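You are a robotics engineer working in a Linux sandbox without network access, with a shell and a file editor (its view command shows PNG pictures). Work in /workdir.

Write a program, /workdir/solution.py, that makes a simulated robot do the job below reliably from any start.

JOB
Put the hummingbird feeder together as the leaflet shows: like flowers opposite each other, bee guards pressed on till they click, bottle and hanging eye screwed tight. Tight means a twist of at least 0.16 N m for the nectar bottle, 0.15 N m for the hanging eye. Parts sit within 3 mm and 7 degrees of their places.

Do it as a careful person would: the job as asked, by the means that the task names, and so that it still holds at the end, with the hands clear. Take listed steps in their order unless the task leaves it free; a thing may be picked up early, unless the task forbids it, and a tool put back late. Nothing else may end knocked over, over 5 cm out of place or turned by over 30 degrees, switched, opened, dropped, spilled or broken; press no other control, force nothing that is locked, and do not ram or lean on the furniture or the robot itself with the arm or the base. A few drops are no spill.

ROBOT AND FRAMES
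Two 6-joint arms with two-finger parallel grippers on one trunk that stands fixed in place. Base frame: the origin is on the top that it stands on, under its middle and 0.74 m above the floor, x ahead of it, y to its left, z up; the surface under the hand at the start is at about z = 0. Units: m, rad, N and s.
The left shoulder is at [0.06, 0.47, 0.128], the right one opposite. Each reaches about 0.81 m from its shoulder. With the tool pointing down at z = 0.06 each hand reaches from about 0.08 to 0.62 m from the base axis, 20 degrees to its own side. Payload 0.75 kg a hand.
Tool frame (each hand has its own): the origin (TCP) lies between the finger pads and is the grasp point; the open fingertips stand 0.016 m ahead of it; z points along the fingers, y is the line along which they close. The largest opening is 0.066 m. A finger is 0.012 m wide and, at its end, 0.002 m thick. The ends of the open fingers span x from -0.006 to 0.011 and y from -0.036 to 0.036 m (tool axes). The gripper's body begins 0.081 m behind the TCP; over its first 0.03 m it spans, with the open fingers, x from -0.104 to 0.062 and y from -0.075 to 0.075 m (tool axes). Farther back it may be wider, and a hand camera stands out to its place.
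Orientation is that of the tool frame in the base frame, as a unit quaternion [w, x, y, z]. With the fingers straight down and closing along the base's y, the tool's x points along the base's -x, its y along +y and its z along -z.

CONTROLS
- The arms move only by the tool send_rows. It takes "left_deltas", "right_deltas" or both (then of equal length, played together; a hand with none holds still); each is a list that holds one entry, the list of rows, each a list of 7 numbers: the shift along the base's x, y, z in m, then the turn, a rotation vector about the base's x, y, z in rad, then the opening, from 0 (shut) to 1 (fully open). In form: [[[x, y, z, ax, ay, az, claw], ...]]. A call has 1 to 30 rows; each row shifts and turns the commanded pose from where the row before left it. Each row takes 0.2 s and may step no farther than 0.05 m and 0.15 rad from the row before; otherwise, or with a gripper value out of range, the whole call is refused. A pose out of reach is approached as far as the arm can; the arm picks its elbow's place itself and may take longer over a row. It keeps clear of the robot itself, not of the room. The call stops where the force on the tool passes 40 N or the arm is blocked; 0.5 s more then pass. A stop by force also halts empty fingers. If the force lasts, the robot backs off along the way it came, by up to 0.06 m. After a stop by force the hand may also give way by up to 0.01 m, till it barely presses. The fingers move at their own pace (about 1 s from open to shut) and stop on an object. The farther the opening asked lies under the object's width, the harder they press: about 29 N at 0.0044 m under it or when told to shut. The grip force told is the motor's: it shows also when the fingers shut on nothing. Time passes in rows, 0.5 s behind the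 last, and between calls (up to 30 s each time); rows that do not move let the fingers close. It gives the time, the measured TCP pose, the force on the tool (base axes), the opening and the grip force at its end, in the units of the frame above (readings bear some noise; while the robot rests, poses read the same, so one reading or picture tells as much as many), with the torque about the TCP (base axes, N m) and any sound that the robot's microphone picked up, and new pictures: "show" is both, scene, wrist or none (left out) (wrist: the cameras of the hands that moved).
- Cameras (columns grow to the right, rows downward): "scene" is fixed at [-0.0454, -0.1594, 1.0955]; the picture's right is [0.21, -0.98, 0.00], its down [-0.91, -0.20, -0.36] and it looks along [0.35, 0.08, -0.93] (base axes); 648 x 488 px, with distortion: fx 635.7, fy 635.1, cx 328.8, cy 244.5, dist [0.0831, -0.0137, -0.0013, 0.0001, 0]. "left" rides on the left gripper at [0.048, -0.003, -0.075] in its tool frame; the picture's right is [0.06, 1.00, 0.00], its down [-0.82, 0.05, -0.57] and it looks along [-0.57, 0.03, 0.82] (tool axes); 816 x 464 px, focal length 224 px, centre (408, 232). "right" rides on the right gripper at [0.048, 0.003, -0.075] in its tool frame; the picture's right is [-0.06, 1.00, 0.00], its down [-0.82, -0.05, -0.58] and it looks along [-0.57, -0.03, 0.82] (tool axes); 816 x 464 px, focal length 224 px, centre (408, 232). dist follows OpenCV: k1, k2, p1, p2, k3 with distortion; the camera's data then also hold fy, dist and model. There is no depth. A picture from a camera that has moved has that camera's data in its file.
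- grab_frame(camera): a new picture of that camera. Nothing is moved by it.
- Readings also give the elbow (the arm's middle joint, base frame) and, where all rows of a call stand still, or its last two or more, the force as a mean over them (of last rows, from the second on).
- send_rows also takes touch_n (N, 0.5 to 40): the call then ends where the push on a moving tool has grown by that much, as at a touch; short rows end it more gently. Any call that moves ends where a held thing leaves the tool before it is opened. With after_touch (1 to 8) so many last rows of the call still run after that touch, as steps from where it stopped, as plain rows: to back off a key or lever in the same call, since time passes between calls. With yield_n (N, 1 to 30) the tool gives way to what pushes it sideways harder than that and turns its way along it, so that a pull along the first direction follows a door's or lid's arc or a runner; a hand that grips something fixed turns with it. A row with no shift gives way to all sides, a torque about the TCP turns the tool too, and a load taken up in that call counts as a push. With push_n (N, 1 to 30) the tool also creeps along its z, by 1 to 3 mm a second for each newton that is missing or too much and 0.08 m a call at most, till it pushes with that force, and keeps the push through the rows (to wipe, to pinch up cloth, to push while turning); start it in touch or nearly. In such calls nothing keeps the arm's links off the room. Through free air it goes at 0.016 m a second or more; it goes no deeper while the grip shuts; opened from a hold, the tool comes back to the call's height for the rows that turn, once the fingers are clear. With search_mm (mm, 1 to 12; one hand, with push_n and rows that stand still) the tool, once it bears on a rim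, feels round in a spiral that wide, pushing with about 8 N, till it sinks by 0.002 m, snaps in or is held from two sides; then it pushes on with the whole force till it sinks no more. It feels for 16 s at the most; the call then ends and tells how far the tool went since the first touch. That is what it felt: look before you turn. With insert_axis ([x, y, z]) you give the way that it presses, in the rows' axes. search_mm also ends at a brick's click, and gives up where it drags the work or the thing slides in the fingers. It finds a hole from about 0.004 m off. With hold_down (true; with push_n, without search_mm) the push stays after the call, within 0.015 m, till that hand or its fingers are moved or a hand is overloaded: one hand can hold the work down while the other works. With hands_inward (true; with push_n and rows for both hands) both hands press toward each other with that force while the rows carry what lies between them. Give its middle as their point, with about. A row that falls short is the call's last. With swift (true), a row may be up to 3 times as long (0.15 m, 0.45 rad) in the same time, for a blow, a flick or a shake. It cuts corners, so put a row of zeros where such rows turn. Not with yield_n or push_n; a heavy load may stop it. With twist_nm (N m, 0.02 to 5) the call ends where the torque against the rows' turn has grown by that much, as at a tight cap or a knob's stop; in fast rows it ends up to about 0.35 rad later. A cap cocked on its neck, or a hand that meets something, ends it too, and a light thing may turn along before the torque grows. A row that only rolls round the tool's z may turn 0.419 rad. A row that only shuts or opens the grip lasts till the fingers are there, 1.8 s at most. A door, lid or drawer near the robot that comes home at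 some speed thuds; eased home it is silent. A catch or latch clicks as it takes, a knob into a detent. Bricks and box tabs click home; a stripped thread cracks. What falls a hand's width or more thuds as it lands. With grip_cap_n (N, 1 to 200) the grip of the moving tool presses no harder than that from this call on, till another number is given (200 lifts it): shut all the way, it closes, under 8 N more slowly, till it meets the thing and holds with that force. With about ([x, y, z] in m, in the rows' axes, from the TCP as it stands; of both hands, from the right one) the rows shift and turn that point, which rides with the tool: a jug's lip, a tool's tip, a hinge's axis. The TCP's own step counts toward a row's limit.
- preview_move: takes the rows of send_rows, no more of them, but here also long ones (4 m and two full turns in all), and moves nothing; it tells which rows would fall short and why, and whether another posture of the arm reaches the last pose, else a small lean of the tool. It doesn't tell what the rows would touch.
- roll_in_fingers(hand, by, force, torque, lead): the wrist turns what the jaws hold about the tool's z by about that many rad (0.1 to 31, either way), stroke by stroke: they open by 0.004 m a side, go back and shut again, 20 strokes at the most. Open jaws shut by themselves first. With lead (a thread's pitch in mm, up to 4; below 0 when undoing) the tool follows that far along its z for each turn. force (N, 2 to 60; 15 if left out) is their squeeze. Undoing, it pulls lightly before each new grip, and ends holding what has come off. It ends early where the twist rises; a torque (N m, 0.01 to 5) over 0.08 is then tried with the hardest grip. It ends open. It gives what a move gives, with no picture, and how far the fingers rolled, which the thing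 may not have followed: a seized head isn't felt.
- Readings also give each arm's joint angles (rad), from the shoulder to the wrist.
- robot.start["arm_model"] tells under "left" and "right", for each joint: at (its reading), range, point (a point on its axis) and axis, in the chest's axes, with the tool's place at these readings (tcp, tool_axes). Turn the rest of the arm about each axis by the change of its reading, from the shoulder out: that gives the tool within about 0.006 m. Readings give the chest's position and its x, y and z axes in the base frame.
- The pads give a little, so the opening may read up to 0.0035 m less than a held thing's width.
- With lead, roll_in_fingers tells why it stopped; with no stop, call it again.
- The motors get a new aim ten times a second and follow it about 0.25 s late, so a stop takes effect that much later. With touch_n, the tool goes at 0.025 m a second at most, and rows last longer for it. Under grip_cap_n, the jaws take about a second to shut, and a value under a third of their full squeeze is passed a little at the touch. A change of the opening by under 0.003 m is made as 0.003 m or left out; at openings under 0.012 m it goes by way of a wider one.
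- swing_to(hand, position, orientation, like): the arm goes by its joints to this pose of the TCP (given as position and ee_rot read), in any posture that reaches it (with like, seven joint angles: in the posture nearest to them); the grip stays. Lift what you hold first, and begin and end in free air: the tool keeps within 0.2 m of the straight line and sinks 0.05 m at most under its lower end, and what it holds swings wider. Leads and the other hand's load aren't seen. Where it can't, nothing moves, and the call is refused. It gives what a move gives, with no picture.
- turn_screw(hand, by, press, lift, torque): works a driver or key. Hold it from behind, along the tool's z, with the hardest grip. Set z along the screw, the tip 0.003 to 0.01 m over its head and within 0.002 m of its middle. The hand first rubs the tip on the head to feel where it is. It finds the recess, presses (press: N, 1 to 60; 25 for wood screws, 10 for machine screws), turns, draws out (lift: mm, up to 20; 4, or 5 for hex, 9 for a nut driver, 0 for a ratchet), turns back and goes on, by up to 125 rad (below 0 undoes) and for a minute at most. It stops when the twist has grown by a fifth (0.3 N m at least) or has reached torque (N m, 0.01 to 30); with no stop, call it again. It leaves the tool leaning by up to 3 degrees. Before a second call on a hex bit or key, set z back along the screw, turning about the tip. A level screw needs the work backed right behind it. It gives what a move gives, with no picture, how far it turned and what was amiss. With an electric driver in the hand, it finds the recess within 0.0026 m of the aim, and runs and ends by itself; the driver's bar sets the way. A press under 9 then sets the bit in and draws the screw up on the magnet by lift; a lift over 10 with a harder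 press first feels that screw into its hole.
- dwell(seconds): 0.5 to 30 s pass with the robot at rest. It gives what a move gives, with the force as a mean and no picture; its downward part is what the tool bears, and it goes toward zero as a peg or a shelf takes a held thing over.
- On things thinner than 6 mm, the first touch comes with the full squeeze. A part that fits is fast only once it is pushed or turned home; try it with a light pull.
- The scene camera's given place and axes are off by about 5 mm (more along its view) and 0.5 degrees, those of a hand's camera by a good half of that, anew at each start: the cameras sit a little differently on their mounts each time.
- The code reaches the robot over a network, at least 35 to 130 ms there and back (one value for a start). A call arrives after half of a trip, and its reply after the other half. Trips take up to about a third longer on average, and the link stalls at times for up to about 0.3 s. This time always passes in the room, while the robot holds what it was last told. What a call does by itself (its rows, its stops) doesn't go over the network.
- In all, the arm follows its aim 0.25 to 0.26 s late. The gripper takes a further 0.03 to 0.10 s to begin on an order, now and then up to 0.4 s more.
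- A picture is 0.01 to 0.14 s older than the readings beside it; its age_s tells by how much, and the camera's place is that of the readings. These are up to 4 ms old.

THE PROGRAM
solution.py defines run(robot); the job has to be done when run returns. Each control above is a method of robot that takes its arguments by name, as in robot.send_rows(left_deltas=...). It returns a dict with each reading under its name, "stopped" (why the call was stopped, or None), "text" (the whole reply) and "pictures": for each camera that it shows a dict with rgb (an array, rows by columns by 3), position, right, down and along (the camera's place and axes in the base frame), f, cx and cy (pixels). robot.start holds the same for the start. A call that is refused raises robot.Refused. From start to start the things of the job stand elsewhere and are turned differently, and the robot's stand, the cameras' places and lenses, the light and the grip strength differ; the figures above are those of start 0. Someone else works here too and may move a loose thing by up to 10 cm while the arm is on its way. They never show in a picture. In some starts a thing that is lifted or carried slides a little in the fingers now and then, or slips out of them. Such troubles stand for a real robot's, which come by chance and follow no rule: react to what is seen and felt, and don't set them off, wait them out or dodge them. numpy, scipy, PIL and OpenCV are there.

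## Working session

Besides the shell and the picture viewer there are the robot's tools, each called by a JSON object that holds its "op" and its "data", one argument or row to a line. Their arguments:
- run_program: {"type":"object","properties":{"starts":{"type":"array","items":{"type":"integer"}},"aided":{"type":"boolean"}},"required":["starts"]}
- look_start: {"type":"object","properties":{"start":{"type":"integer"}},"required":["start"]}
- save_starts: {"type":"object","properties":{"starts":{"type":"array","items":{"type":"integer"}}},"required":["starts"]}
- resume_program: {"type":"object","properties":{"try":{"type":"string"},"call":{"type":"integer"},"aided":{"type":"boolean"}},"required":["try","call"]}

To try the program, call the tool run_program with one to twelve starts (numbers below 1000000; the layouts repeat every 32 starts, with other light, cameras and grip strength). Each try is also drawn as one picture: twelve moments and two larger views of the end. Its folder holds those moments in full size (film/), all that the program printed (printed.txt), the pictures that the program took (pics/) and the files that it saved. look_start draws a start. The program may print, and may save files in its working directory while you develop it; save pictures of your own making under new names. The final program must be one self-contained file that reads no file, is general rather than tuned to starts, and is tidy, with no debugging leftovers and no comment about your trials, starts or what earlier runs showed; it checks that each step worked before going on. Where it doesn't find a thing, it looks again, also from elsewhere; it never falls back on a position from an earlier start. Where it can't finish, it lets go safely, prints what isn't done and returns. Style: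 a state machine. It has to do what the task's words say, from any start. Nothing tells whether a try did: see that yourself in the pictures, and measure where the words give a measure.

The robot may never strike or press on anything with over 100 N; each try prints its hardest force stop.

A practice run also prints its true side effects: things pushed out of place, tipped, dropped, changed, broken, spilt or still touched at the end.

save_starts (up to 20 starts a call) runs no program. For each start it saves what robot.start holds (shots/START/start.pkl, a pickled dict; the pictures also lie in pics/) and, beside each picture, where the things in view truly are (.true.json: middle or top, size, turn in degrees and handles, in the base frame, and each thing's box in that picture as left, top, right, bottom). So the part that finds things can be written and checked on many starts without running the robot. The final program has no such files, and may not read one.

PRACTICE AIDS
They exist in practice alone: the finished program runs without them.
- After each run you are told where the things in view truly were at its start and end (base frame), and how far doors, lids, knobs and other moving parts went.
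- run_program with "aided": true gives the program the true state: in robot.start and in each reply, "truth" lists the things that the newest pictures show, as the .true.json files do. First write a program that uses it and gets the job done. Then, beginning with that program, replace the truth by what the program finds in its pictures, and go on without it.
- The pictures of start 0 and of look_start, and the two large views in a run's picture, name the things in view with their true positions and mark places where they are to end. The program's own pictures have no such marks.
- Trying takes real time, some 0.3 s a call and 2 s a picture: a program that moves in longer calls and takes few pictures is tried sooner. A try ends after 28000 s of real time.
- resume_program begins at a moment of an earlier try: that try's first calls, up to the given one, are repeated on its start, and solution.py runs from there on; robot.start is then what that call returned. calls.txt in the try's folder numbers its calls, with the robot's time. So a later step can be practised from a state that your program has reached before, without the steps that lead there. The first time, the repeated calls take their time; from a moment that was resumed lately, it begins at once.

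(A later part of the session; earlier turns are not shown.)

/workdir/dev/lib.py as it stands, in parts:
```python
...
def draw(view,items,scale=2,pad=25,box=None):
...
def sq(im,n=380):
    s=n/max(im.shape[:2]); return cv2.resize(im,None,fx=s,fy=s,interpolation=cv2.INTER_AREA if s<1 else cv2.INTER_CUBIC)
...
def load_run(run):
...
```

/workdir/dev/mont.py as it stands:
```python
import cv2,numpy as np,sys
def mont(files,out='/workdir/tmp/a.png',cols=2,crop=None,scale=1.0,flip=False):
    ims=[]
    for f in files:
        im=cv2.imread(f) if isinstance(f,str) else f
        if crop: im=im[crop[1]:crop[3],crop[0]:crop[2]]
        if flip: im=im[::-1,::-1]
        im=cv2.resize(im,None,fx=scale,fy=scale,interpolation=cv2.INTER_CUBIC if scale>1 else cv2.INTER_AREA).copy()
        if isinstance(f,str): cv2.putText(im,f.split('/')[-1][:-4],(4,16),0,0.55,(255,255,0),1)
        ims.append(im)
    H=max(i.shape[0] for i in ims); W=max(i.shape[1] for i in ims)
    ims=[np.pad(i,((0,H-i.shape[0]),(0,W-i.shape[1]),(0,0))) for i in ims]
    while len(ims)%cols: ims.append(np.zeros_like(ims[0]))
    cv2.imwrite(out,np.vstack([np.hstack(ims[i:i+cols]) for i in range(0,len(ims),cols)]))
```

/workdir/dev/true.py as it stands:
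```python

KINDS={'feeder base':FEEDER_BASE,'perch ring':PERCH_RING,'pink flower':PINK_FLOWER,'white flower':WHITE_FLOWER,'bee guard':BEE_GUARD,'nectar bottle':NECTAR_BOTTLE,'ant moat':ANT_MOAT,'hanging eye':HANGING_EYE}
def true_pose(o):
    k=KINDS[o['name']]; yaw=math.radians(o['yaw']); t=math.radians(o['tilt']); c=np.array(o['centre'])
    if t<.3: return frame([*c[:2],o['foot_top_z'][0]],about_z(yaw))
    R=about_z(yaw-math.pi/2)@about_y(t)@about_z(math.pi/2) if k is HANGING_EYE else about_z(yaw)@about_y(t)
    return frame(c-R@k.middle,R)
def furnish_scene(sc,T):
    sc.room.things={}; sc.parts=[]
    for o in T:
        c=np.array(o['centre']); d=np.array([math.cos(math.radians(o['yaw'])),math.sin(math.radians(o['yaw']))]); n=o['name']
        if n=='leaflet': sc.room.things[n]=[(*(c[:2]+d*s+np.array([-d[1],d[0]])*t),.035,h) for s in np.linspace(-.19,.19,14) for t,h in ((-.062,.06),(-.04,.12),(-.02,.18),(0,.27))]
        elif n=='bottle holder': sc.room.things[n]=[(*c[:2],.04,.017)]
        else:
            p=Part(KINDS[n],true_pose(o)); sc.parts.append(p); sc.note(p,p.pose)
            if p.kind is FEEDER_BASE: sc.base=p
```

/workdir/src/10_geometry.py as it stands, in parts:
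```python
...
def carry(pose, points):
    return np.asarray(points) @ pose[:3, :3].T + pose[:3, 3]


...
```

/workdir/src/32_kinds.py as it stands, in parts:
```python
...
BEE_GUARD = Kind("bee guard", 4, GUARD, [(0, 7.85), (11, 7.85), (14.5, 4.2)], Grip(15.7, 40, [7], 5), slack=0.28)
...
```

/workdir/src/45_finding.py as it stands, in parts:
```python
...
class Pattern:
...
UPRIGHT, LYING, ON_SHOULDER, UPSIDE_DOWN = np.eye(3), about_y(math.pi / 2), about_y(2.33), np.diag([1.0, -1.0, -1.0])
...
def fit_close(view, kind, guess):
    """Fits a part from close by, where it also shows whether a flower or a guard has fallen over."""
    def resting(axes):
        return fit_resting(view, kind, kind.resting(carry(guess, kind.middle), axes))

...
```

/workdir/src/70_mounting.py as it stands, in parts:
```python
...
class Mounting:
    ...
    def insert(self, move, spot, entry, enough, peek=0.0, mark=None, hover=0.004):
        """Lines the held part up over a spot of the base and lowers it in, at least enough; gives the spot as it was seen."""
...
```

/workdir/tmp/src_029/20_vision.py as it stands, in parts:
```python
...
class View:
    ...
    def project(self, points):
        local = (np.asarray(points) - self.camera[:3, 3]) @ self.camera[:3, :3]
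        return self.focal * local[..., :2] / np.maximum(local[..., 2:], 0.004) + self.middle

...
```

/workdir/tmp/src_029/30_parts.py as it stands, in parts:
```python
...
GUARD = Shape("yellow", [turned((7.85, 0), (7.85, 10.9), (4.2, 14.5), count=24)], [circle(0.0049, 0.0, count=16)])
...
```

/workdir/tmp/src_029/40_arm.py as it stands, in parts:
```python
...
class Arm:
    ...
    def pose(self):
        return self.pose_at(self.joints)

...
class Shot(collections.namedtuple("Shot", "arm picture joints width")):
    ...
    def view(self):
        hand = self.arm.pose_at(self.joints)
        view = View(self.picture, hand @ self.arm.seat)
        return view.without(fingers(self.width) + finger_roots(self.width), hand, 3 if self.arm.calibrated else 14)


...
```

{"op": "run_program", "data": {
  "starts": [132,100,35,39,45,54,62,57],
  "aided": true
}}

```text
start 132: the program ran to its end; ended at 2297 s after 961 calls; force stops 0; side effects: none; picture: runs/030_start132/film.png
truly, at the start (base frame, m): feeder base middle [0.228, -0.002, 0.028], turned 73.0 degrees; perch ring middle [0.238, 0.302, 0.006], turned 68.0 degrees; white flower middle [0.196, -0.173, 0.006], turned -153.0 degrees; pink flower middle [0.62, -0.304, 0.006], turned -9.0 degrees; white flower middle [0.376, -0.049, 0.006], turned -47.0 degrees; pink flower middle [0.403, 0.108, 0.006], turned 132.0 degrees; ant moat middle [0.356, -0.301, 0.009], turned -92.0 degrees; bee guard middle [0.351, -0.121, 0.007], turned -126.0 degrees; bee guard middle [0.436, -0.11, 0.007], turned 51.0 degrees; bee guard middle [0.238, -0.355, 0.007], turned -25.0 degrees; bee guard middle [0.341, -0.36, 0.007], turned 44.0 degrees; nectar bottle middle [0.095, -0.215, 0.029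], turned 86.0 degrees; hanging eye middle [0.286, -0.195, 0.008], turned -51.0 degrees; bottle holder middle [0.435, -0.19, 0.009], turned -90.0 degrees
truly, at the end (base frame, m): feeder base middle [0.239, -0.07, 0.028], turned 73.0 degrees; perch ring middle [0.239, -0.07, 0.018], turned -108.0 degrees; white flower middle [0.287, -0.045, 0.04], turned 81.0 degrees; pink flower middle [0.264, -0.116, 0.04], turned 30.0 degrees; white flower middle [0.193, -0.094, 0.04], turned 107.0 degrees; pink flower middle [0.215, -0.023, 0.04], turned 117.0 degrees; ant moat middle [0.175, -0.222, 0.009], turned -71.0 degrees; bee guard middle [0.215, -0.023, 0.054], turned 3.0 degrees; bee guard middle [0.286, -0.045, 0.054], turned -124.0 degrees; bee guard middle [0.264, -0.117, 0.054], turned -124.0 degrees; bee guard middle [0.397, -0.301, 0.008], turned 21.0 degrees; nectar bottle middle [0.288, -0.405, 0.029], turned 153.0 degrees; hanging eye middle [0.286, -0.195, 0.008], turned -51.0 degrees; bottle holder middle [0.435, -0.19, 0.009], turned -90.0 degrees
FLOWERS: dropped
FLOWERS: the pink flower is not where it was
FLOWERS: no loose pink flower or white flower is to be seen
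GUARDS: dropped
GUARDS: no loose bee guard is to be seen
GUARDS: no loose bee guard is to be seen
GUARDS: no loose bee guard is to be seen
Not done: bottle, ant moat, bee guard, hanging eye.

start 100: the program ran to its end; ended at 3356 s after 1558 calls; force stops 0; side effects: none; picture: runs/030_start100/film.png
truly, at the start (base frame, m): feeder base middle [0.228, -0.002, 0.028], turned 73.0 degrees; perch ring middle [0.238, 0.302, 0.006], turned 68.0 degrees; white flower middle [0.196, -0.173, 0.006], turned -153.0 degrees; pink flower middle [0.62, -0.304, 0.006], turned -9.0 degrees; white flower middle [0.376, -0.049, 0.006], turned -47.0 degrees; pink flower middle [0.403, 0.108, 0.006], turned 132.0 degrees; ant moat middle [0.356, -0.301, 0.009], turned -92.0 degrees; bee guard middle [0.351, -0.121, 0.007], turned -126.0 degrees; bee guard middle [0.436, -0.11, 0.007], turned 51.0 degrees; bee guard middle [0.238, -0.355, 0.007], turned -25.0 degrees; bee guard middle [0.341, -0.36, 0.007], turned 44.0 degrees; nectar bottle middle [0.095, -0.215, 0.029], turned 86.0 degrees; hanging eye middle [0.286, -0.195, 0.008], turned -51.0 degrees; bottle holder middle [0.435, -0.19, 0.009], turned -90.0 degrees
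truly, at the end (base frame, m): feeder base middle [0.13, -0.131, 0.028], turned 65.0 degrees; perch ring middle [0.129, -0.131, 0.018], turned -115.0 degrees; white flower middle [0.112, -0.081, 0.04], turned -22.0 degrees; pink flower middle [0.179, -0.112, 0.04], turned 144.0 degrees; white flower middle [0.148, -0.18, 0.04], turned 53.0 degrees; pink flower middle [0.08, -0.148, 0.04], turned 93.0 degrees; ant moat middle [0.129, -0.131, 0.165], turned 52.0 degrees; bee guard middle [0.111, -0.081, 0.054], turned 25.0 degrees; bee guard middle [0.08, -0.149, 0.054], turned 12.0 degrees; bee guard middle [0.148, -0.181, 0.054], turned -129.0 degrees; bee guard middle [0.179, -0.113, 0.054], turned 160.0 degrees; nectar bottle middle [0.13, -0.131, 0.105], turned -103.0 degrees; hanging eye middle [0.68, -0.404, 0.008], turned -106.0 degrees; bottle holder middle [0.435, -0.19, 0.009], turned -90.0 degrees
FLOWERS: dropped
FLOWERS: the white flower is not where it was
GUARDS: dropped
GUARDS: no loose bee guard is to be seen
BOTTLE: the right arm was stopped: stopped in row 6 (right hand): the held thing left the tool; the commanded pose is now the measured one
EYE: dropped
EYE: the hanging eye is not where it was
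EYE: the hanging eye is not where it was
EYE: the fingers do not hold the hanging eye that lies on the feeder
EYE: no loose hanging eye is to be seen
EYE: the fingers do not hold the hanging eye that lies on the feeder
EYE: no loose hanging eye is to be seen
EYE: no loose hanging eye is to be seen
EYE: no loose hanging eye is to be seen
EYE: the fingers cannot get round a part that lies on the feeder
Not done: hanging eye.

start 35: the program ran to its end; ended at 3403 s after 1410 calls; force stops 0; side effects: none; picture: runs/030_start35/film.png
truly, at the start (base frame, m): feeder base middle [0.262, -0.038, 0.028], turned 84.0 degrees; perch ring middle [0.123, 0.201, 0.006], turned -166.0 degrees; white flower middle [0.159, -0.228, 0.006], turned -76.0 degrees; pink flower middle [0.344, -0.382, 0.006], turned -97.0 degrees; white flower middle [0.246, -0.253, 0.006], turned 80.0 degrees; pink flower middle [0.251, -0.425, 0.006], turned -172.0 degrees; ant moat middle [0.423, -0.421, 0.009], turned -88.0 degrees; bee guard middle [0.008, -0.261, 0.007], turned -98.0 degrees; bee guard middle [-0.004, -0.211, 0.007], turned -33.0 degrees; bee guard middle [0.245, -0.482, 0.007], turned 123.0 degrees; bee guard middle [0.374, -0.138, 0.007], turned 55.0 degrees; nectar bottle middle [0.368, -0.287, 0.076], turned -78.0 degrees; hanging eye middle [0.34, 0.158, 0.008], turned 52.0 degrees; bottle holder middle [0.368, -0.287, 0.009], turned -78.0 degrees
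truly, at the end (base frame, m): feeder base middle [0.295, -0.11, 0.028], turned 78.0 degrees; perch ring middle [0.294, -0.11, 0.018], turned 33.0 degrees; white flower middle [0.323, -0.154, 0.04], turned 171.0 degrees; pink flower middle [0.34, -0.082, 0.047], turned -57.0 degrees; white flower middle [0.265, -0.065, 0.04], turned 106.0 degrees; pink flower middle [0.251, -0.138, 0.04], turned 37.0 degrees; ant moat middle [0.423, -0.421, 0.009], turned -88.0 degrees; bee guard middle [0.266, -0.066, 0.054], turned -79.0 degrees; bee guard middle [0.324, -0.155, 0.054], turned -168.0 degrees; bee guard middle [0.326, -0.102, 0.042], turned 7.0 degrees; bee guard middle [0.25, -0.139, 0.054], turned 110.0 degrees; nectar bottle middle [0.368, -0.287, 0.076], turned -78.0 degrees; hanging eye middle [0.34, 0.158, 0.008], turned 52.0 degrees; bottle holder middle [0.368, -0.287, 0.009], turned -78.0 degrees
FLOWERS: dropped
FLOWERS: the pink flower is not where it was
FLOWERS: the fingers do not hold the pink flower that lies on the feeder
FLOWERS: no loose pink flower or white flower is to be seen
GUARDS: dropped
GUARDS: the bee guard does not go in
GUARDS: the fingers do not hold the bee guard that lies on the feeder
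GUARDS: the fingers do not hold the bee guard that lies on the feeder
GUARDS: the fingers do not hold the bee guard that lies on the feeder
GUARDS: the fingers do not hold the bee guard that lies on the feeder
GUARDS: the fingers do not hold the bee guard that lies on the feeder
GUARDS: the fingers do not hold the bee guard that lies on the feeder
GUARDS: the fingers do not hold the bee guard that lies on the feeder
GUARDS: the fingers do not hold the bee guard that lies on the feeder
Not done: bottle, ant moat, bee guard, hanging eye.

start 39: the program ran to its end; ended at 3081 s after 1273 calls; force stops 2, the hardest at 51 N; side effects: none; picture: runs/030_start39/film.png
truly, at the start (base frame, m): feeder base middle [0.187, -0.019, 0.028], turned 73.0 degrees; perch ring middle [0.194, 0.284, 0.006], turned 74.0 degrees; white flower middle [0.283, -0.158, 0.006], turned -127.0 degrees; pink flower middle [0.269, -0.241, 0.006], turned -83.0 degrees; white flower middle [0.394, -0.029, 0.006], turned -22.0 degrees; pink flower middle [0.431, -0.317, 0.006], turned 166.0 degrees; ant moat middle [0.42, -0.46, 0.009], turned 129.0 degrees; bee guard middle [0.303, -0.498, 0.007], turned -87.0 degrees; bee guard middle [0.212, -0.352, 0.007], turned -72.0 degrees; bee guard middle [0.267, -0.359, 0.007], turned -130.0 degrees; bee guard middle [0.044, -0.129, 0.007], turned -106.0 degrees; nectar bottle middle [0.039, -0.219, 0.029], turned -170.0 degrees; hanging eye middle [0.409, 0.095, 0.008], turned 9.0 degrees; bottle holder middle [0.385, -0.24, 0.009], turned -90.0 degrees
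truly, at the end (base frame, m): 
FLOWERS: dropped
FLOWERS: no loose pink flower or white flower is to be seen
FLOWERS: the bottle is not where it was
FLOWERS: the white flower does not sit on its place
GUARDS: dropped
GUARDS: the bee guard does not go in
GUARDS: the bee guard does not sit on its place
GUARDS: a bee guard has not clicked
GUARDS: a bee guard has not clicked
GUARDS: the right arm was stopped: stopped in row 6 (right hand): the force on the tool passed its limit at 51 N (the readings are from after the stop); the commanded pose is now the measured one
GUARDS: the bottle is not where it was
GUARDS: the bottle is not where it was
GUARDS: the bottle is not where it was
GUARDS: the bottle is not where it was
Not done: bottle, ant moat, bee guard, hanging eye.

start 45: the program ran to its end; ended at 2538 s after 1246 calls; force stops 0; side effects: none; picture: runs/030_start45/film.png
truly, at the start (base frame, m): feeder base middle [0.26, -0.034, 0.028], turned 87.0 degrees; perch ring middle [0.272, 0.291, 0.006], turned 58.0 degrees; white flower middle [0.246, -0.31, 0.006], turned 156.0 degrees; pink flower middle [0.241, -0.377, 0.006], turned -158.0 degrees; white flower middle [0.126, 0.023, 0.006], turned 158.0 degrees; pink flower middle [0.059, -0.271, 0.006], turned -79.0 degrees; ant moat middle [0.412, -0.055, 0.009], turned -73.0 degrees; bee guard middle [0.088, -0.133, 0.007], turned 150.0 degrees; bee guard middle [0.37, -0.262, 0.007], turned -133.0 degrees; bee guard middle [0.34, -0.354, 0.007], turned 111.0 degrees; bee guard middle [0.087, -0.2, 0.007], turned 61.0 degrees; nectar bottle middle [0.438, -0.387, 0.029], turned 128.0 degrees; hanging eye middle [0.404, 0.101, 0.008], turned -172.0 degrees; bottle holder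 middle [0.385, -0.19, 0.009], turned -90.0 degrees; leaflet middle [0.575, -0.011, 0.133], turned -90.0 degrees
truly, at the end (base frame, m): feeder base middle [0.466, -0.337, 0.028], turned 50.0 degrees; perch ring middle [0.466, -0.337, 0.018], turned -128.0 degrees; white flower middle [0.471, -0.389, 0.04], turned 45.0 degrees; pink flower middle [0.414, -0.341, 0.04], turned 43.0 degrees; white flower middle [0.462, -0.285, 0.04], turned -60.0 degrees; pink flower middle [0.518, -0.333, 0.04], turned -154.0 degrees; ant moat middle [0.466, -0.338, 0.165], turned -75.0 degrees; bee guard middle [0.47, -0.39, 0.054], turned 69.0 degrees; bee guard middle [0.462, -0.284, 0.054], turned -159.0 degrees; bee guard middle [0.413, -0.341, 0.054], turned -68.0 degrees; nectar bottle middle [0.466, -0.337, 0.105], turned 140.0 degrees; hanging eye middle [0.466, -0.337, 0.19], turned -69.0 degrees; bottle holder middle [0.385, -0.19, 0.009], turned -90.0 degrees
FLOWERS: dropped
FLOWERS: no loose pink flower or white flower is to be seen
GUARDS: dropped
GUARDS: the bottle is not where it was
GUARDS: no loose bee guard is to be seen
GUARDS: no loose bee guard is to be seen
GUARDS: no loose bee guard is to be seen
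EYE: dropped
EYE: no loose hanging eye is to be seen
The feeder is put together.

start 54: the program ran to its end; ended at 2604 s after 1330 calls; force stops 0; side effects: none; picture: runs/030_start54/film.png
truly, at the start (base frame, m): feeder base middle [0.315, 0.018, 0.028], turned -89.0 degrees; perch ring middle [0.285, 0.28, 0.006], turned 141.0 degrees; white flower middle [0.449, -0.316, 0.006], turned 173.0 degrees; pink flower middle [0.455, 0.002, 0.006], turned 162.0 degrees; white flower middle [0.269, -0.324, 0.006], turned -121.0 degrees; pink flower middle [0.176, -0.202, 0.006], turned 161.0 degrees; ant moat middle [0.407, -0.452, 0.009], turned -117.0 degrees; bee guard middle [0.139, -0.1, 0.007], turned 51.0 degrees; bee guard middle [0.477, -0.075, 0.007], turned -146.0 degrees; bee guard middle [0.374, -0.37, 0.007], turned 28.0 degrees; bee guard middle [0.188, -0.304, 0.007], turned 161.0 degrees; nectar bottle middle [0.349, -0.189, 0.029], turned 112.0 degrees; hanging eye middle [0.192, 0.1, 0.008], turned -86.0 degrees; bottle holder middle [0.435, -0.19, 0.009], turned -90.0 degrees; leaflet middle [0.625, 0.031, 0.133], turned -88.0 degrees
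truly, at the end (base frame, m): feeder base middle [0.482, -0.428, 0.028], turned -119.0 degrees; perch ring middle [0.482, -0.429, 0.018], turned 61.0 degrees; white flower middle [0.43, -0.443, 0.04], turned -108.0 degrees; pink flower middle [0.496, -0.479, 0.04], turned -155.0 degrees; white flower middle [0.532, -0.414, 0.04], turned -141.0 degrees; pink flower middle [0.466, -0.377, 0.04], turned -170.0 degrees; ant moat middle [0.482, -0.429, 0.165], turned -43.0 degrees; bee guard middle [0.431, -0.443, 0.054], turned -114.0 degrees; bee guard middle [0.467, -0.377, 0.054], turned 158.0 degrees; bee guard middle [0.497, -0.479, 0.054], turned -60.0 degrees; bee guard middle [0.533, -0.413, 0.054], turned 130.0 degrees; nectar bottle middle [0.482, -0.428, 0.105], turned -26.0 degrees; hanging eye middle [0.393, -0.22, 0.009], turned -118.0 degrees; bottle holder middle [0.435, -0.19, 0.009], turned -90.0 degrees
RING: the perch ring is not where it was
FLOWERS: dropped
FLOWERS: no loose pink flower or white flower is to be seen
GUARDS: dropped
GUARDS: no loose bee guard is to be seen
GUARDS: no loose bee guard is to be seen
GUARDS: no loose bee guard is to be seen
EYE: dropped
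EYE: neither hand can take the hanging eye
EYE: neither hand can take the hanging eye
EYE: neither hand can take the hanging eye
EYE: neither hand can take the hanging eye
EYE: neither hand can take the hanging eye
EYE: neither hand can take the hanging eye
EYE: neither hand can take the hanging eye
EYE: neither hand can take the hanging eye
EYE: neither hand can take the hanging eye
Not done: hanging eye.

start 62: the program ran to its end; ended at 1811 s after 959 calls; force stops 0; side effects: none; picture: runs/030_start62/film.png
truly, at the start (base frame, m): feeder base middle [0.199, 0.072, 0.028], turned -101.0 degrees; perch ring middle [0.379, 0.37, 0.006], turned -93.0 degrees; white flower middle [0.228, -0.1, 0.006], turned 53.0 degrees; pink flower middle [0.346, 0.104, 0.006], turned -19.0 degrees; white flower middle [0.206, -0.299, 0.006], turned 123.0 degrees; pink flower middle [0.276, -0.286, 0.006], turned 157.0 degrees; ant moat middle [0.278, -0.202, 0.009], turned 30.0 degrees; bee guard middle [0.503, -0.324, 0.007], turned -177.0 degrees; bee guard middle [0.332, -0.263, 0.007], turned -90.0 degrees; bee guard middle [0.357, 0.007, 0.007], turned -151.0 degrees; bee guard middle [0.456, -0.298, 0.007], turned -97.0 degrees; nectar bottle middle [0.466, -0.068, 0.029], turned 66.0 degrees; hanging eye middle [0.157, -0.112, 0.008], turned 131.0 degrees; bottle holder middle [0.435, -0.19, 0.009], turned -90.0 degrees; leaflet middle [0.622, -0.038, 0.133], turned -90.0 degrees
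truly, at the end (base frame, m): feeder base middle [0.183, -0.048, 0.028], turned -102.0 degrees; perch ring middle [0.182, -0.048, 0.018], turned 33.0 degrees; white flower middle [0.138, -0.076, 0.04], turned 91.0 degrees; pink flower middle [0.155, -0.003, 0.04], turned 35.0 degrees; white flower middle [0.227, -0.019, 0.04], turned 91.0 degrees; pink flower middle [0.212, -0.093, 0.04], turned -4.0 degrees; ant moat middle [0.183, -0.049, 0.165], turned -123.0 degrees; bee guard middle [0.211, -0.093, 0.054], turned 102.0 degrees; bee guard middle [0.227, -0.02, 0.054], turned -55.0 degrees; bee guard middle [0.154, -0.004, 0.054], turned 74.0 degrees; bee guard middle [0.138, -0.077, 0.054], turned -71.0 degrees; nectar bottle middle [0.183, -0.048, 0.105], turned -120.0 degrees; hanging eye middle [0.183, -0.048, 0.19], turned 151.0 degrees; bottle holder middle [0.435, -0.19, 0.009], turned -90.0 degrees
FLOWERS: dropped
FLOWERS: no loose pink flower or white flower is to be seen
FLOWERS: the white flower is not where it was
GUARDS: dropped
EYE: dropped
EYE: no loose hanging eye is to be seen
The feeder is put together.

start 57: the program ran to its end; ended at 3521 s after 1477 calls; force stops 0; side effects: none; picture: runs/030_start57/film.png
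truly, at the start (base frame, m): feeder base middle [0.173, -0.162, 0.028], turned -177.0 degrees; perch ring middle [0.349, 0.341, 0.006], turned -131.0 degrees; white flower middle [0.184, -0.017, 0.006], turned 73.0 degrees; pink flower middle [0.394, 0.11, 0.006], turned 42.0 degrees; white flower middle [0.288, -0.299, 0.006], turned 35.0 degrees; pink flower middle [0.394, -0.086, 0.006], turned 67.0 degrees; ant moat middle [0.14, -0.342, 0.009], turned -34.0 degrees; bee guard middle [0.396, -0.277, 0.007], turned -72.0 degrees; bee guard middle [0.272, -0.429, 0.007], turned 89.0 degrees; bee guard middle [0.243, -0.023, 0.007], turned -178.0 degrees; bee guard middle [0.344, -0.165, 0.007], turned -147.0 degrees; nectar bottle middle [0.468, -0.348, 0.029], turned -102.0 degrees; hanging eye middle [0.355, 0.016, 0.008], turned 48.0 degrees; bottle holder middle [0.435, -0.19, 0.009], turned -90.0 degrees; leaflet middle [0.622, -0.03, 0.133], turned -93.0 degrees
truly, at the end (base frame, m): feeder base middle [0.134, -0.116, 0.028], turned -175.0 degrees; perch ring middle [0.134, -0.115, 0.018], turned 95.0 degrees; white flower middle [0.103, -0.137, 0.049], turned 79.0 degrees; pink flower middle [0.093, -0.081, 0.04], turned 125.0 degrees; white flower middle [0.169, -0.076, 0.04], turned -38.0 degrees; pink flower middle [0.175, -0.149, 0.04], turned 91.0 degrees; ant moat middle [0.322, -0.401, 0.009], turned -33.0 degrees; bee guard middle [0.168, -0.076, 0.054], turned -15.0 degrees; bee guard middle [0.129, -0.155, 0.041], turned 65.0 degrees; bee guard middle [0.094, -0.082, 0.054], turned -75.0 degrees; bee guard middle [0.174, -0.15, 0.054], turned -164.0 degrees; nectar bottle middle [0.282, -0.241, 0.028], turned -156.0 degrees; hanging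 eye middle [0.355, 0.016, 0.008], turned 48.0 degrees; bottle holder middle [0.435, -0.19, 0.009], turned -90.0 degrees
FLOWERS: dropped
FLOWERS: the right arm was stopped: out of reach
FLOWERS: the right arm was stopped: out of reach
FLOWERS: the right arm was stopped: out of reach
FLOWERS: the right arm was stopped: out of reach
GUARDS: dropped
GUARDS: the right arm was stopped: stopped in row 3 (right hand): the held thing left the tool; the commanded pose is now the measured one
GUARDS: no loose bee guard is to be seen
GUARDS: no loose bee guard is to be seen
GUARDS: the right arm was stopped: stopped in row 3 (right hand): the held thing left the tool; the commanded pose is now the measured one
GUARDS: the fingers cannot get round a part that lies on the feeder
GUARDS: the fingers cannot get round a part that lies on the feeder
GUARDS: the fingers cannot get round a part that lies on the feeder
GUARDS: the fingers cannot get round a part that lies on the feeder
GUARDS: the fingers cannot get round a part that lies on the feeder
Not done: bottle, ant moat, bee guard, hanging eye.
```

```bash
cd /workdir; for s in 132 100 35 39; do echo "== $s"; grep "DROPPED\|LUMP\|PINCH\|RESCUED" runs/030_start$s/log.txt | sed 's/array(//g; s/  */ /g' | cut -c1-215; done
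```

```text
== 132
#175 DROPPED white flower 13 T(537 -368 z34 yaw81 tilt0)
#388 LUMP ivory 8 1405 [ 444. -440. 42.] [36. 38. 12.] ('white', [ 447., -440., 40.]), 0) ('white', [ 536., -368., 40.]), 0)
#388 PINCH [ 443.3 -439.3 39. ] 0 49.4
#398 RESCUED True white flower
#491 DROPPED bee guard 18 T(513 -441 z46 yaw-124 tilt0)
#635 LUMP yellow 8 0 ('bee g', [ 464., -348., 54.]), 0) ('bee g', [ 513., -442., 54.]), 0) ('bee g', [ 526., -318., 7.]), 180) ('bee g', [ 535., -370., 54.]), 0)
#635 RESCUED False bee guard
#734 LUMP yellow 8 7 [ 521.7 -319.6 18. ] [4. 4. 4.] ('bee g', [ 464., -348., 54.]), 0) ('bee g', [ 513., -442., 54.]), 0) ('bee g', [ 526., -318., 7.]), 180) ('bee g', [ 535., -370., 54.]), 0)
#734 RESCUED False bee guard
#834 LUMP yellow 8 0 ('bee g', [ 464., -348., 54.]), 0) ('bee g', [ 513., -442., 54.]), 0) ('bee g', [ 526., -318., 7.]), 180) ('bee g', [ 535., -370., 54.]), 0)
#834 RESCUED False bee guard
== 100
#124 DROPPED white flower 15 T(630 -468 z0 yaw-5 tilt0)
#355 DROPPED bee guard 9 T(510 -387 z45 yaw44 tilt4)
#496 LUMP yellow 8 199 [ 501.6 -384.1 52.5] [12. 14. 12.] ('bee g', [ 426., -430., 54.]), 0) ('bee g', [ 452., -360., 54.]), 0) ('bee g', [ 497., -456., 54.]), 0) ('bee g', [ 508., -387., 53.]), 4)
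#496 PINCH [ 501.8 -384.2 49.5] 0 28.4
#505 RESCUED True bee guard
#756 DROPPED hanging eye 16 T(680 -405 z-11 yaw-106 tilt102)
#925 LUMP black 8 112 [ 477.1 -408.2 179.7] [16. 14. 12.]
#925 PINCH [ 476.8 -407.8 176.7] 0 26.7
#1004 LUMP black 8 0
#1021 LUMP black 8 0
#1021 RESCUED False hanging eye
#1112 LUMP black 8 177 [ 206.8 -390.9 201.9] [10. 14. 12.]
#1112 PINCH [ 206.7 -390.8 195.9] 12 23.9
#1194 LUMP black 8 12 [ 332. -285.2 177. ] [4. 4. 6.]
#1211 LUMP black 8 0
#1211 RESCUED False hanging eye
#1306 LUMP black 8 0
#1323 LUMP black 8 0
#1323 RESCUED False hanging eye
#1422 LUMP black 8 35 [ 304. -107.6 177. ] [8. 8. 8.]
#1439 LUMP black 8 0
#1439 RESCUED False hanging eye
#1536 LUMP black 8 0
#1554 LUMP black 8 634 [ 26.5 -30.3 68. ] [30. 20. 12.]
== 35
#113 DROPPED pink flower 18 T(287 -64 z34 yaw-148 tilt0)
#326 LUMP pink 8 1003 [289.8 -69.4 46. ] [36. 26. 12.] ('pink ', [288., -40., 45.]), 7) ('pink ', [289., -67., 45.]), 34)
#326 PINCH [290.8 -67.8 49. ] 0 46.8
#413 LUMP pink 8 1417 [301.2 -65. 42.1] [36. 40. 12.] ('pink ', [287., -34., 45.]), 7) ('pink ', [300., -64., 40.]), 2)
#413 PINCH [300.3 -65.5 39.1] 0 53.0
#421 RESCUED True pink flower
#487 DROPPED bee guard 13 T(282 -48 z33 yaw11 tilt89)
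#798 LUMP yellow 8 125 [279.1 -57.3 47.6] [12. 10. 12.] ('bee g', [ 210., -110., 54.]), 0) ('bee g', [ 284., -113., 54.]), 0) ('bee g', [213., -35., 54.]), 0) ('bee g', [282., -54., 42.]), 86)
#798 PINCH [278.8 -56.3 50.6] 0 25.7
#885 LUMP yellow 8 274 [282.1 -59.2 44.1] [16. 16. 12.] ('bee g', [ 215., -110., 54.]), 0) ('bee g', [ 290., -111., 54.]), 0) ('bee g', [216., -35., 54.]), 0) ('bee g', [283., -59., 42.]), 86)
#885 PINCH [281.7 -58.5 47.1] 24 31.9
#970 LUMP yellow 8 235 [289.2 -60.7 44.2] [14. 16. 12.] ('bee g', [ 222., -111., 54.]), 0) ('bee g', [ 297., -112., 54.]), 0) ('bee g', [223., -36., 54.]), 0) ('bee g', [290., -60., 42.]), 86)
#970 PINCH [288.7 -60.3 47.2] 24 29.6
#1056 LUMP yellow 8 244 [296.3 -62.3 44.1] [14. 14. 12.] ('bee g', [ 227., -111., 54.]), 0) ('bee g', [ 302., -115., 54.]), 0) ('bee g', [232., -36., 54.]), 0) ('bee g', [297., -62., 42.]), 86)
#1056 PINCH [296. -61.7 47.1] 24 30.1
#1142 LUMP yellow 8 226 [305. -74.2 44.1] [16. 14. 12.] ('bee g', [ 233., -117., 54.]), 0) ('bee g', [ 307., -128., 54.]), 0) ('bee g', [243., -43., 54.]), 0) ('bee g', [306., -74., 42.]), 86)
#1142 PINCH [304.8 -73.7 47.1] 24 29.6
#1228 LUMP yellow 8 224 [310.8 -79.3 45.8] [12. 16. 12.] ('bee g', [ 236., -118., 54.]), 0) ('bee g', [ 310., -132., 54.]), 0) ('bee g', [251., -44., 54.]), 0) ('bee g', [312., -79., 42.]), 86)
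#1228 PINCH [310.8 -77.9 48.8] 0 30.0
#1314 LUMP yellow 8 263 [315. -87.1 44.2] [14. 16. 12.] ('bee g', [ 241., -127., 54.]), 0) ('bee g', [ 315., -140., 54.]), 0) ('bee g', [254., -53., 54.]), 0) ('bee g', [316., -87., 42.]), 87)
#1314 PINCH [315. -87. 47.2] 24 30.1
#1400 LUMP yellow 8 198 [321.3 -95.8 45.7] [14. 14. 12.] ('bee g', [ 245., -131., 54.]), 0) ('bee g', [ 318., -148., 54.]), 0) ('bee g', [261., -58., 54.]), 0) ('bee g', [321., -95., 42.]), 87)
#1400 PINCH [321.2 -95.3 48.7] 12 29.6
== 39
#121 DROPPED white flower 19 T(166 5 z26 yaw-122 tilt49)
#255 LUMP ivory 8 923 [160.7 5.4 48.1] [32. 34. 12.] ('white', [167., 4., 47.]), 49) ('white', [213., -67., 40.]), 0)
#255 PINCH [160.4 5.2 42.1] 0 49.4
#264 RESCUED True white flower
#426 DROPPED bee guard 18 T(126 -79 z0 yaw-155 tilt180)
#935 LUMP yellow 8 82 [216.1 -3.2 58.7] [10. 12. 12.] ('bee g', [ 205., -125., 7.]), 180) ('bee g', [120., -66., 8.]), 173) ('bee g', [223., -6., 55.]), 7)
#935 PINCH [216.3 -3.4 52.7] 0 22.5
```

```bash
cd /workdir; for s in 45 54 62 57; do echo "== $s"; grep "DROPPED\|LUMP\|PINCH\|RESCUED T" runs/030_start$s/log.txt | sed 's/array(//g; s/  */ /g; s/(.bee g., [^)]*54\.\]), 0)//g' | cut -c1-175; done; echo; grep -n "TROUBLE\|SURPRISE\|TAKE" runs/030_start132/log.txt | tail -22 | cut -c1-130
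```

```text
== 45
#133 DROPPED pink flower 12 T(284 -57 z34 yaw-117 tilt0)
#256 LUMP pink 8 1138 [ 201.7 -167. 24. ] [36. 32. 12.] ('pink ', [ 202., -167., 25.]), 32) ('pink ', [284., -57., 40.]), 0)
#256 PINCH [ 202.2 -167.3 18. ] 0 48.7
#265 RESCUED True pink flower
#326 DROPPED bee guard 13 T(333 -79 z0 yaw90 tilt0)
#490 LUMP yellow 8 0    ('bee g', [333., -79., 7.]), 0)
#576 LUMP yellow 8 0    ('bee g', [333., -79., 7.]), 0)
#678 LUMP yellow 8 0    ('bee g', [333., -79., 7.]), 0)
#775 LUMP yellow 8 0    ('bee g', [333., -79., 7.]), 0)
#1011 DROPPED hanging eye 9 T(474 -366 z162 yaw165 tilt27)
#1085 LUMP black 8 968 [ 472.7 -352. 178.6] [40. 44. 10.] ('hangi', [ 474., -367., 190.]), 31)
#1085 PINCH [ 474.1 -353.4 178.6] 0 42.3
#1093 RESCUED True hanging eye
== 54
#191 DROPPED pink flower 15 T(153 -6 z34 yaw163 tilt0)
#321 LUMP pink 8 1601 [154.3 -7.2 42.1] [36. 38. 12.] ('pink ', [155., -7., 40.]), 0) ('pink ', [203., -97., 40.]), 0)
#321 PINCH [154.3 -6.9 39.1] 0 52.0
#330 RESCUED True pink flower
#454 DROPPED bee guard 19 T(138 -62 z46 yaw-115 tilt0)
#575 LUMP yellow 8 47 [ 181.3 -134.1 19.7] [10. 8. 10.] ('bee g', [ 181., -135., 7.]), 180)   
#675 LUMP yellow 8 54 [ 181.6 -133.3 18.9] [12. 8. 8.] ('bee g', [ 181., -135., 7.]), 180)   
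#777 LUMP yellow 8 12 [ 181.1 -138.6 18. ] [6. 6. 4.] ('bee g', [ 181., -135., 7.]), 180)   
#1064 DROPPED hanging eye 15 T(393 -220 z-10 yaw-117 tilt98)
== 62
#168 DROPPED white flower 11 T(141 -30 z34 yaw179 tilt180)
#292 LUMP ivory 8 1199 [140.6 -35.5 41.8] [34. 34. 12.] ('white', [141., -34., 40.]), 180) ('white', [231., -12., 40.]), 0)
#292 PINCH [140. -34.6 38.8] 0 50.0
#302 RESCUED True white flower
#441 DROPPED bee guard 12 T(230 -15 z46 yaw-53 tilt0)
#725 DROPPED hanging eye 14 T(182 -60 z156 yaw112 tilt82)
#807 LUMP black 8 1305 [183.2 -61. 180. ] [48. 30. 12.] ('hangi', [182., -60., 180.]), 82)
#807 PINCH [183.2 -60.9 177. ] 0 41.9
#816 RESCUED True hanging eye
== 57
#150 DROPPED white flower 24 T(167 -82 z34 yaw-39 tilt0)
#278 LUMP ivory 8 1389 [ 44.8 -34.1 40. ] [34. 50. 12.] ('white', [ 98., -145., 50.]), 90) ('white', [167., -81., 40.]), 0)
#278 PINCH [ 46.6 -30.9 34. ] 24 66.0
#365 LUMP ivory 8 2107 [ 53.1 -29.6 44. ] [48. 44. 12.] ('white', [ 98., -145., 50.]), 90) ('white', [167., -81., 40.]), 0)
#365 PINCH [ 52.7 -30.2 38. ] 24 66.0
#456 LUMP ivory 8 1522 [ 46.8 -33.2 40. ] [34. 46. 12.] ('white', [ 98., -145., 50.]), 90) ('white', [167., -81., 40.]), 0)
#456 PINCH [ 48.3 -30.7 34. ] 24 66.0
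#541 LUMP ivory 8 1799 [ 42.5 -41.9 44.1] [34. 62. 12.] ('white', [ 98., -145., 50.]), 90) ('white', [167., -81., 40.]), 0)
#541 PINCH [ 45.7 -40. 38.1] 24 66.0
#591 DROPPED bee guard 25 T(117 -157 z31 yaw66 tilt90)
#766 LUMP yellow 8 97 [ 124.5 -154.5 46. ] [10. 12. 12.] ('bee g', [ 117., -158., 42.]), 90)   
#766 PINCH [ 124.5 -154.5 49. ] 0 22.5
#856 LUMP yellow 8 44 [ 123.4 -152.9 46.6] [ 8. 8. 12.] ('bee g', [ 118., -160., 43.]), 133)   
#956 LUMP yellow 8 45 [ 125.8 -153.7 41.3] [ 8. 8. 12.] ('bee g', [ 118., -160., 43.]), 133)   
#1058 LUMP yellow 8 98 [ 123.6 -154.3 46. ] [12. 10. 12.] ('bee g', [ 118., -160., 43.]), 133)   
#1058 PINCH [ 123.6 -155.4 49. ] 12 24.0
#1146 LUMP yellow 8 265 [ 134.8 -154.7 42.1] [14. 16. 12.] ('bee g', [ 129., -155., 41.]), 180)   
#1226 LUMP yellow 8 264 [ 135.2 -154.2 41.9] [14. 14. 12.] ('bee g', [ 129., -155., 41.]), 180)   
#1309 LUMP yellow 8 263 [ 135.1 -154.5 42.1] [14. 16. 12.] ('bee g', [ 129., -155., 41.]), 180)   
#1391 LUMP yellow 8 216 [ 135.3 -154.5 41.9] [14. 14. 12.] ('bee g', [ 129., -155., 41.]), 180)   
#1473 LUMP yellow 8 271 [ 135.3 -154.6 42.1] [14. 16. 12.] ('bee g', [ 129., -155., 41.]), 180)   

1864:#935 TAKE bee guard right score 4.1 [ 393.2 -301.2] -> [ 335.8 -270.7    1.1] tilts 45 37
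1920:#937 SURPRISE
1921:#937 TAKE bee guard right score 4.8 [ 393.6 -301.8] -> [189.8 -95.1  55. ] tilts 0 0
1978:#939 SURPRISE
1979:#939 TAKE bee guard right score 4.3 [ 393. -301.] -> [ 380.3 -300.4    0.5] tilts 35 51
2035:#941 SURPRISE
2036:#941 TAKE bee guard right score 3.9 [ 393.3 -301. ] -> [ 381.  -301.7    2.2] tilts 25 49
2092:#943 SURPRISE
2093:#943 TAKE bee guard right score 4.3 [ 393.4 -301. ] -> [ 380.3 -300.4    0.5] tilts 35 51
2149:#945 SURPRISE
2150:#945 TAKE bee guard right score 3.9 [ 393.4 -301. ] -> [ 380.8 -301.3    1.6] tilts 30 48
2206:#947 SURPRISE
2207:#947 TAKE bee guard right score 4.3 [ 393.4 -301.1] -> [ 380.3 -300.4    0.5] tilts 35 51
2263:#949 SURPRISE
2264:#949 TAKE bee guard right score 6.7 [ 393.1 -301.3] -> [ 329.2 -265.6    7.8] tilts 0 0
2320:#951 SURPRISE
2321:#951 TAKE bee guard right score 4.1 [ 392.2 -301.1] -> [ 335.8 -270.7    1.1] tilts 45 37
2377:#953 SURPRISE
2378:#953 TAKE bee guard right score 4.8 [ 393.2 -301.3] -> [189.8 -95.1  55. ] tilts 0 0
2435:#955 SURPRISE
2436:#955 TAKE bee guard right score 4.3 [ 392.8 -301. ] -> [ 380.3 -300.4    0.5] tilts 35 51
2492:#957 SURPRISE
```

```bash
cd /workdir; grep -n "out of reach" runs/030_start57/log.txt | cut -c1-330 | head -4; grep -n "TROUBLE\|SURPRISE\|TAKE\|survey" runs/030_start57/log.txt | head -24 | cut -c1-200
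```

```text
178:#281    ! right hand out of reach, approached as far as the arm can: row 2 (row 2: the arm would meet the robot's body; short by 0.004 m and 0.0 rad)
179:#281 TROUBLE the right arm was stopped: out of reach
187:#369    ! right hand out of reach, approached as far as the arm can: row 6 (row 6: the arm would meet the robot's body; short by 0.004 m and 0.0 rad)
188:#369 TROUBLE the right arm was stopped: out of reach
4:#65 survey bas(179 -161) per(348 344) bot(472 -353 lying) ant(141 -341) pin(395 112) pin(402 -92) whi(194 -18) whi(291 -303) bee(399 -281) bee(246 -22) bee(349 -169) bee(271 -432) han(357 19 lying)
5:#65 TAKE white flower right score 4.4 [194.1 -18.5] -> [ 305. -105.   -0.] tilts 0 0
25:#82 TAKE base right score 3.6 [ 179.3 -161.2] -> [ 140. -120.    0.] tilts 0 0
47:#98 TAKE perch ring left score 3.9 [348.9 344.6] -> [ 139.9 -120.2   32.5] tilts 0 0
71:#118 TAKE white flower right score 4.8 [ 291.  -303.1] -> [172.1 -85.2  55. ] tilts 0 0
98:#138 TAKE white flower right score 4.8 [ 305.7 -106.3] -> [ 103.8 -158.4   55. ] tilts 0 0
111:#150 TROUBLE dropped
112:#180 survey bas(137 -119) bot(471 -355 lying) ant(141 -340) pin(395 112) pin(402 -92) bee(401 -283) bee(252 -25) bee(350 -169) bee(272 -433) han(363 11 lying)
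113:#190 survey bas(138 -120) bot(471 -355 lying) ant(141 -341) pin(402 -92) pin(395 112) bee(401 -283) bee(252 -25) bee(350 -169) bee(272 -433) han(363 11 lying)
114:#209 survey bas(138 -120) bot(471 -355 lying) ant(141 -341) pin(402 -92) pin(395 112) bee(401 -283) bee(252 -25) bee(349 -168) bee(272 -433) han(363 11 lying)
115:#220 survey bas(139 -120) bot(471 -355 lying) ant(141 -341) pin(402 -92) pin(395 112) bee(400 -283) bee(245 -22) bee(349 -168) bee(272 -433) han(363 11 lying)
116:#220 TAKE pink flower right score 4.7 [402.1 -92.2] -> [ 177.4 -155.5   55. ] tilts 0 0
143:#241 TAKE pink flower right score 3.0 [395.2 112.9] -> [101.2 -84.5  55. ] tilts 24 24
179:#281 TROUBLE the right arm was stopped: out of reach
180:#312 survey bas(139 -119) bot(471 -354 lying) ant(142 -340) bee(252 -25) bee(401 -282) bee(350 -168) bee(273 -433) han(363 12 lying)
181:#320 survey bas(138 -119) bot(471 -354 lying) ant(141 -341) bee(401 -282) bee(252 -25) bee(350 -168) bee(273 -433) han(363 12 lying)
182:#339 survey bas(138 -119) bot(471 -354 lying) ant(141 -341) bee(399 -282) bee(252 -25) bee(350 -168) bee(271 -431) han(363 12 lying)
183:#348 survey bas(139 -119) bot(471 -354 lying) ant(141 -341) bee(399 -282) bee(252 -25) bee(350 -168) bee(271 -431) han(363 12 lying)
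188:#369 TROUBLE the right arm was stopped: out of reach
189:#400 survey bas(135 -123) bot(472 -356 lying) ant(141 -342) bee(252 -25) bee(400 -283) bee(350 -168) bee(273 -433) han(364 11 lying)
190:#409 survey bas(138 -119) bot(472 -356 lying) ant(141 -341) bee(400 -283) bee(252 -25) bee(350 -168) bee(273 -433) han(364 11 lying)
191:#428 survey bas(138 -119) bot(472 -356 lying) ant(141 -341) bee(400 -283) bee(350 -169) bee(252 -25) bee(271 -431) han(357 19 lying)
192:#439 survey bas(139 -119) bot(469 -354 lying) ant(141 -341) bee(400 -283) bee(350 -169) bee(252 -25) bee(271 -431) han(357 19 lying)
197:#459 TROUBLE the right arm was stopped: out of reach
```

```bash
cd /workdir; grep -n "seen\|TAKE\|let go" runs/030_start132/log.txt | sed -n '/TAKE base right score .*\[ *4/,$p' | tail -52 | head -24 | cut -c1-140; cat > tmp/v.py <<'E'
import sys; sys.path.insert(0,'/workdir/dev')
from lib import *
sc,d,shot=load_run('030_start132'); ns=[n for n in sorted(d['SHOTS']) if 925<n<955]
ims=[]
for n in ns[:12]:
    v=shot(n).view(); g=BEE_GUARD.resting(np.array([0.3932,-0.3013]),UPRIGHT)
    f=fit_close(v,BEE_GUARD,g); u=v.project(carry(f.pose,BEE_GUARD.middle))
    print(n,round(f.agreement,2),f.points,f.pose[:3,2].round(2))
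    ims.append(sq(draw(v,[(GUARD,f.pose)],6,box=[u[0]-28,u[1]-28,u[0]+28,u[1]+28]),240))
mont(ims,cols=6)
E
python3 tmp/v.py
```

```text
1005:#905   seen [ 393.6 -300.9] T(397 -301 z-3 yaw21 tilt88)
1007:#905 TAKE bee guard right score 4.1 [ 393.6 -300.9] -> [ 335.8 -270.7    1.1] tilts 45 37
1062:#907   seen [ 393.3 -301.9] T(397 -301 z-3 yaw21 tilt88)
1064:#907 TAKE bee guard right score 4.8 [ 393.3 -301.9] -> [189.8 -95.1  55. ] tilts 0 0
1120:#909   seen [ 392.8 -301.1] T(397 -301 z-3 yaw21 tilt88)
1122:#909 TAKE bee guard right score 4.1 [ 392.8 -301.1] -> [ 335.8 -270.7    1.1] tilts 45 37
1177:#911   seen [ 393.2 -301.5] T(397 -301 z-3 yaw21 tilt88)
1179:#911 TAKE bee guard right score 4.8 [ 393.2 -301.5] -> [189.8 -95.1  55. ] tilts 0 0
1235:#913   seen [ 392.8 -301.1] T(397 -301 z-3 yaw21 tilt88)
1237:#913 TAKE bee guard right score 4.1 [ 392.8 -301.1] -> [ 335.8 -270.7    1.1] tilts 45 37
1292:#915   seen [ 392.9 -300.9] T(397 -301 z-3 yaw21 tilt88)
1294:#915 TAKE bee guard right score 4.8 [ 392.9 -300.9] -> [189.8 -95.1  55. ] tilts 0 0
1350:#917   seen [ 393.1 -301. ] T(397 -301 z-3 yaw21 tilt88)
1352:#917 TAKE bee guard right score 4.3 [ 393.1 -301. ] -> [ 380.3 -300.4    0.5] tilts 35 51
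1407:#919   seen [ 393.  -299.6] T(397 -301 z-3 yaw21 tilt88)
1462:#921   seen [ 393.2 -300.8] T(397 -301 z-3 yaw21 tilt88)
1464:#921 TAKE bee guard right score 6.7 [ 393.2 -300.8] -> [ 329.4 -265.4    7.8] tilts 0 0
1519:#923   seen [ 392.2 -301.3] T(397 -301 z-3 yaw21 tilt88)
1521:#923 TAKE bee guard right score 4.1 [ 392.2 -301.3] -> [ 335.8 -270.7    1.1] tilts 45 37
1576:#925   seen [ 393.5 -301.9] T(397 -301 z-3 yaw21 tilt88)
1578:#925 TAKE bee guard right score 4.8 [ 393.5 -301.9] -> [189.8 -95.1  55. ] tilts 0 0
1634:#927   seen [ 392.9 -301.1] T(397 -301 z-3 yaw21 tilt88)
1636:#927 TAKE bee guard right score 4.3 [ 392.9 -301.1] -> [ 380.3 -300.4    0.5] tilts 35 51
1691:#929   seen [ 393.6 -301. ] T(397 -301 z-3 yaw21 tilt88)
927 0.84 45 [-0.25  0.97  0.  ]
929 0.91 33 [0.92 0.39 0.  ]
931 0.97 33 [-0.28  0.96  0.  ]
933 0.97 33 [0.92 0.39 0.  ]
935 1.0 32 [-0.36  0.93  0.  ]
937 0.91 34 [0. 0. 1.]
939 0.87 45 [-0.24  0.97  0.  ]
941 0.91 33 [0.92 0.4  0.  ]
943 1.0 33 [-0.26  0.97  0.  ]
945 1.0 31 [0. 0. 1.]
947 1.0 33 [-0.26  0.97  0.  ]
949 0.94 33 [-0.98 -0.22  0.  ]
```

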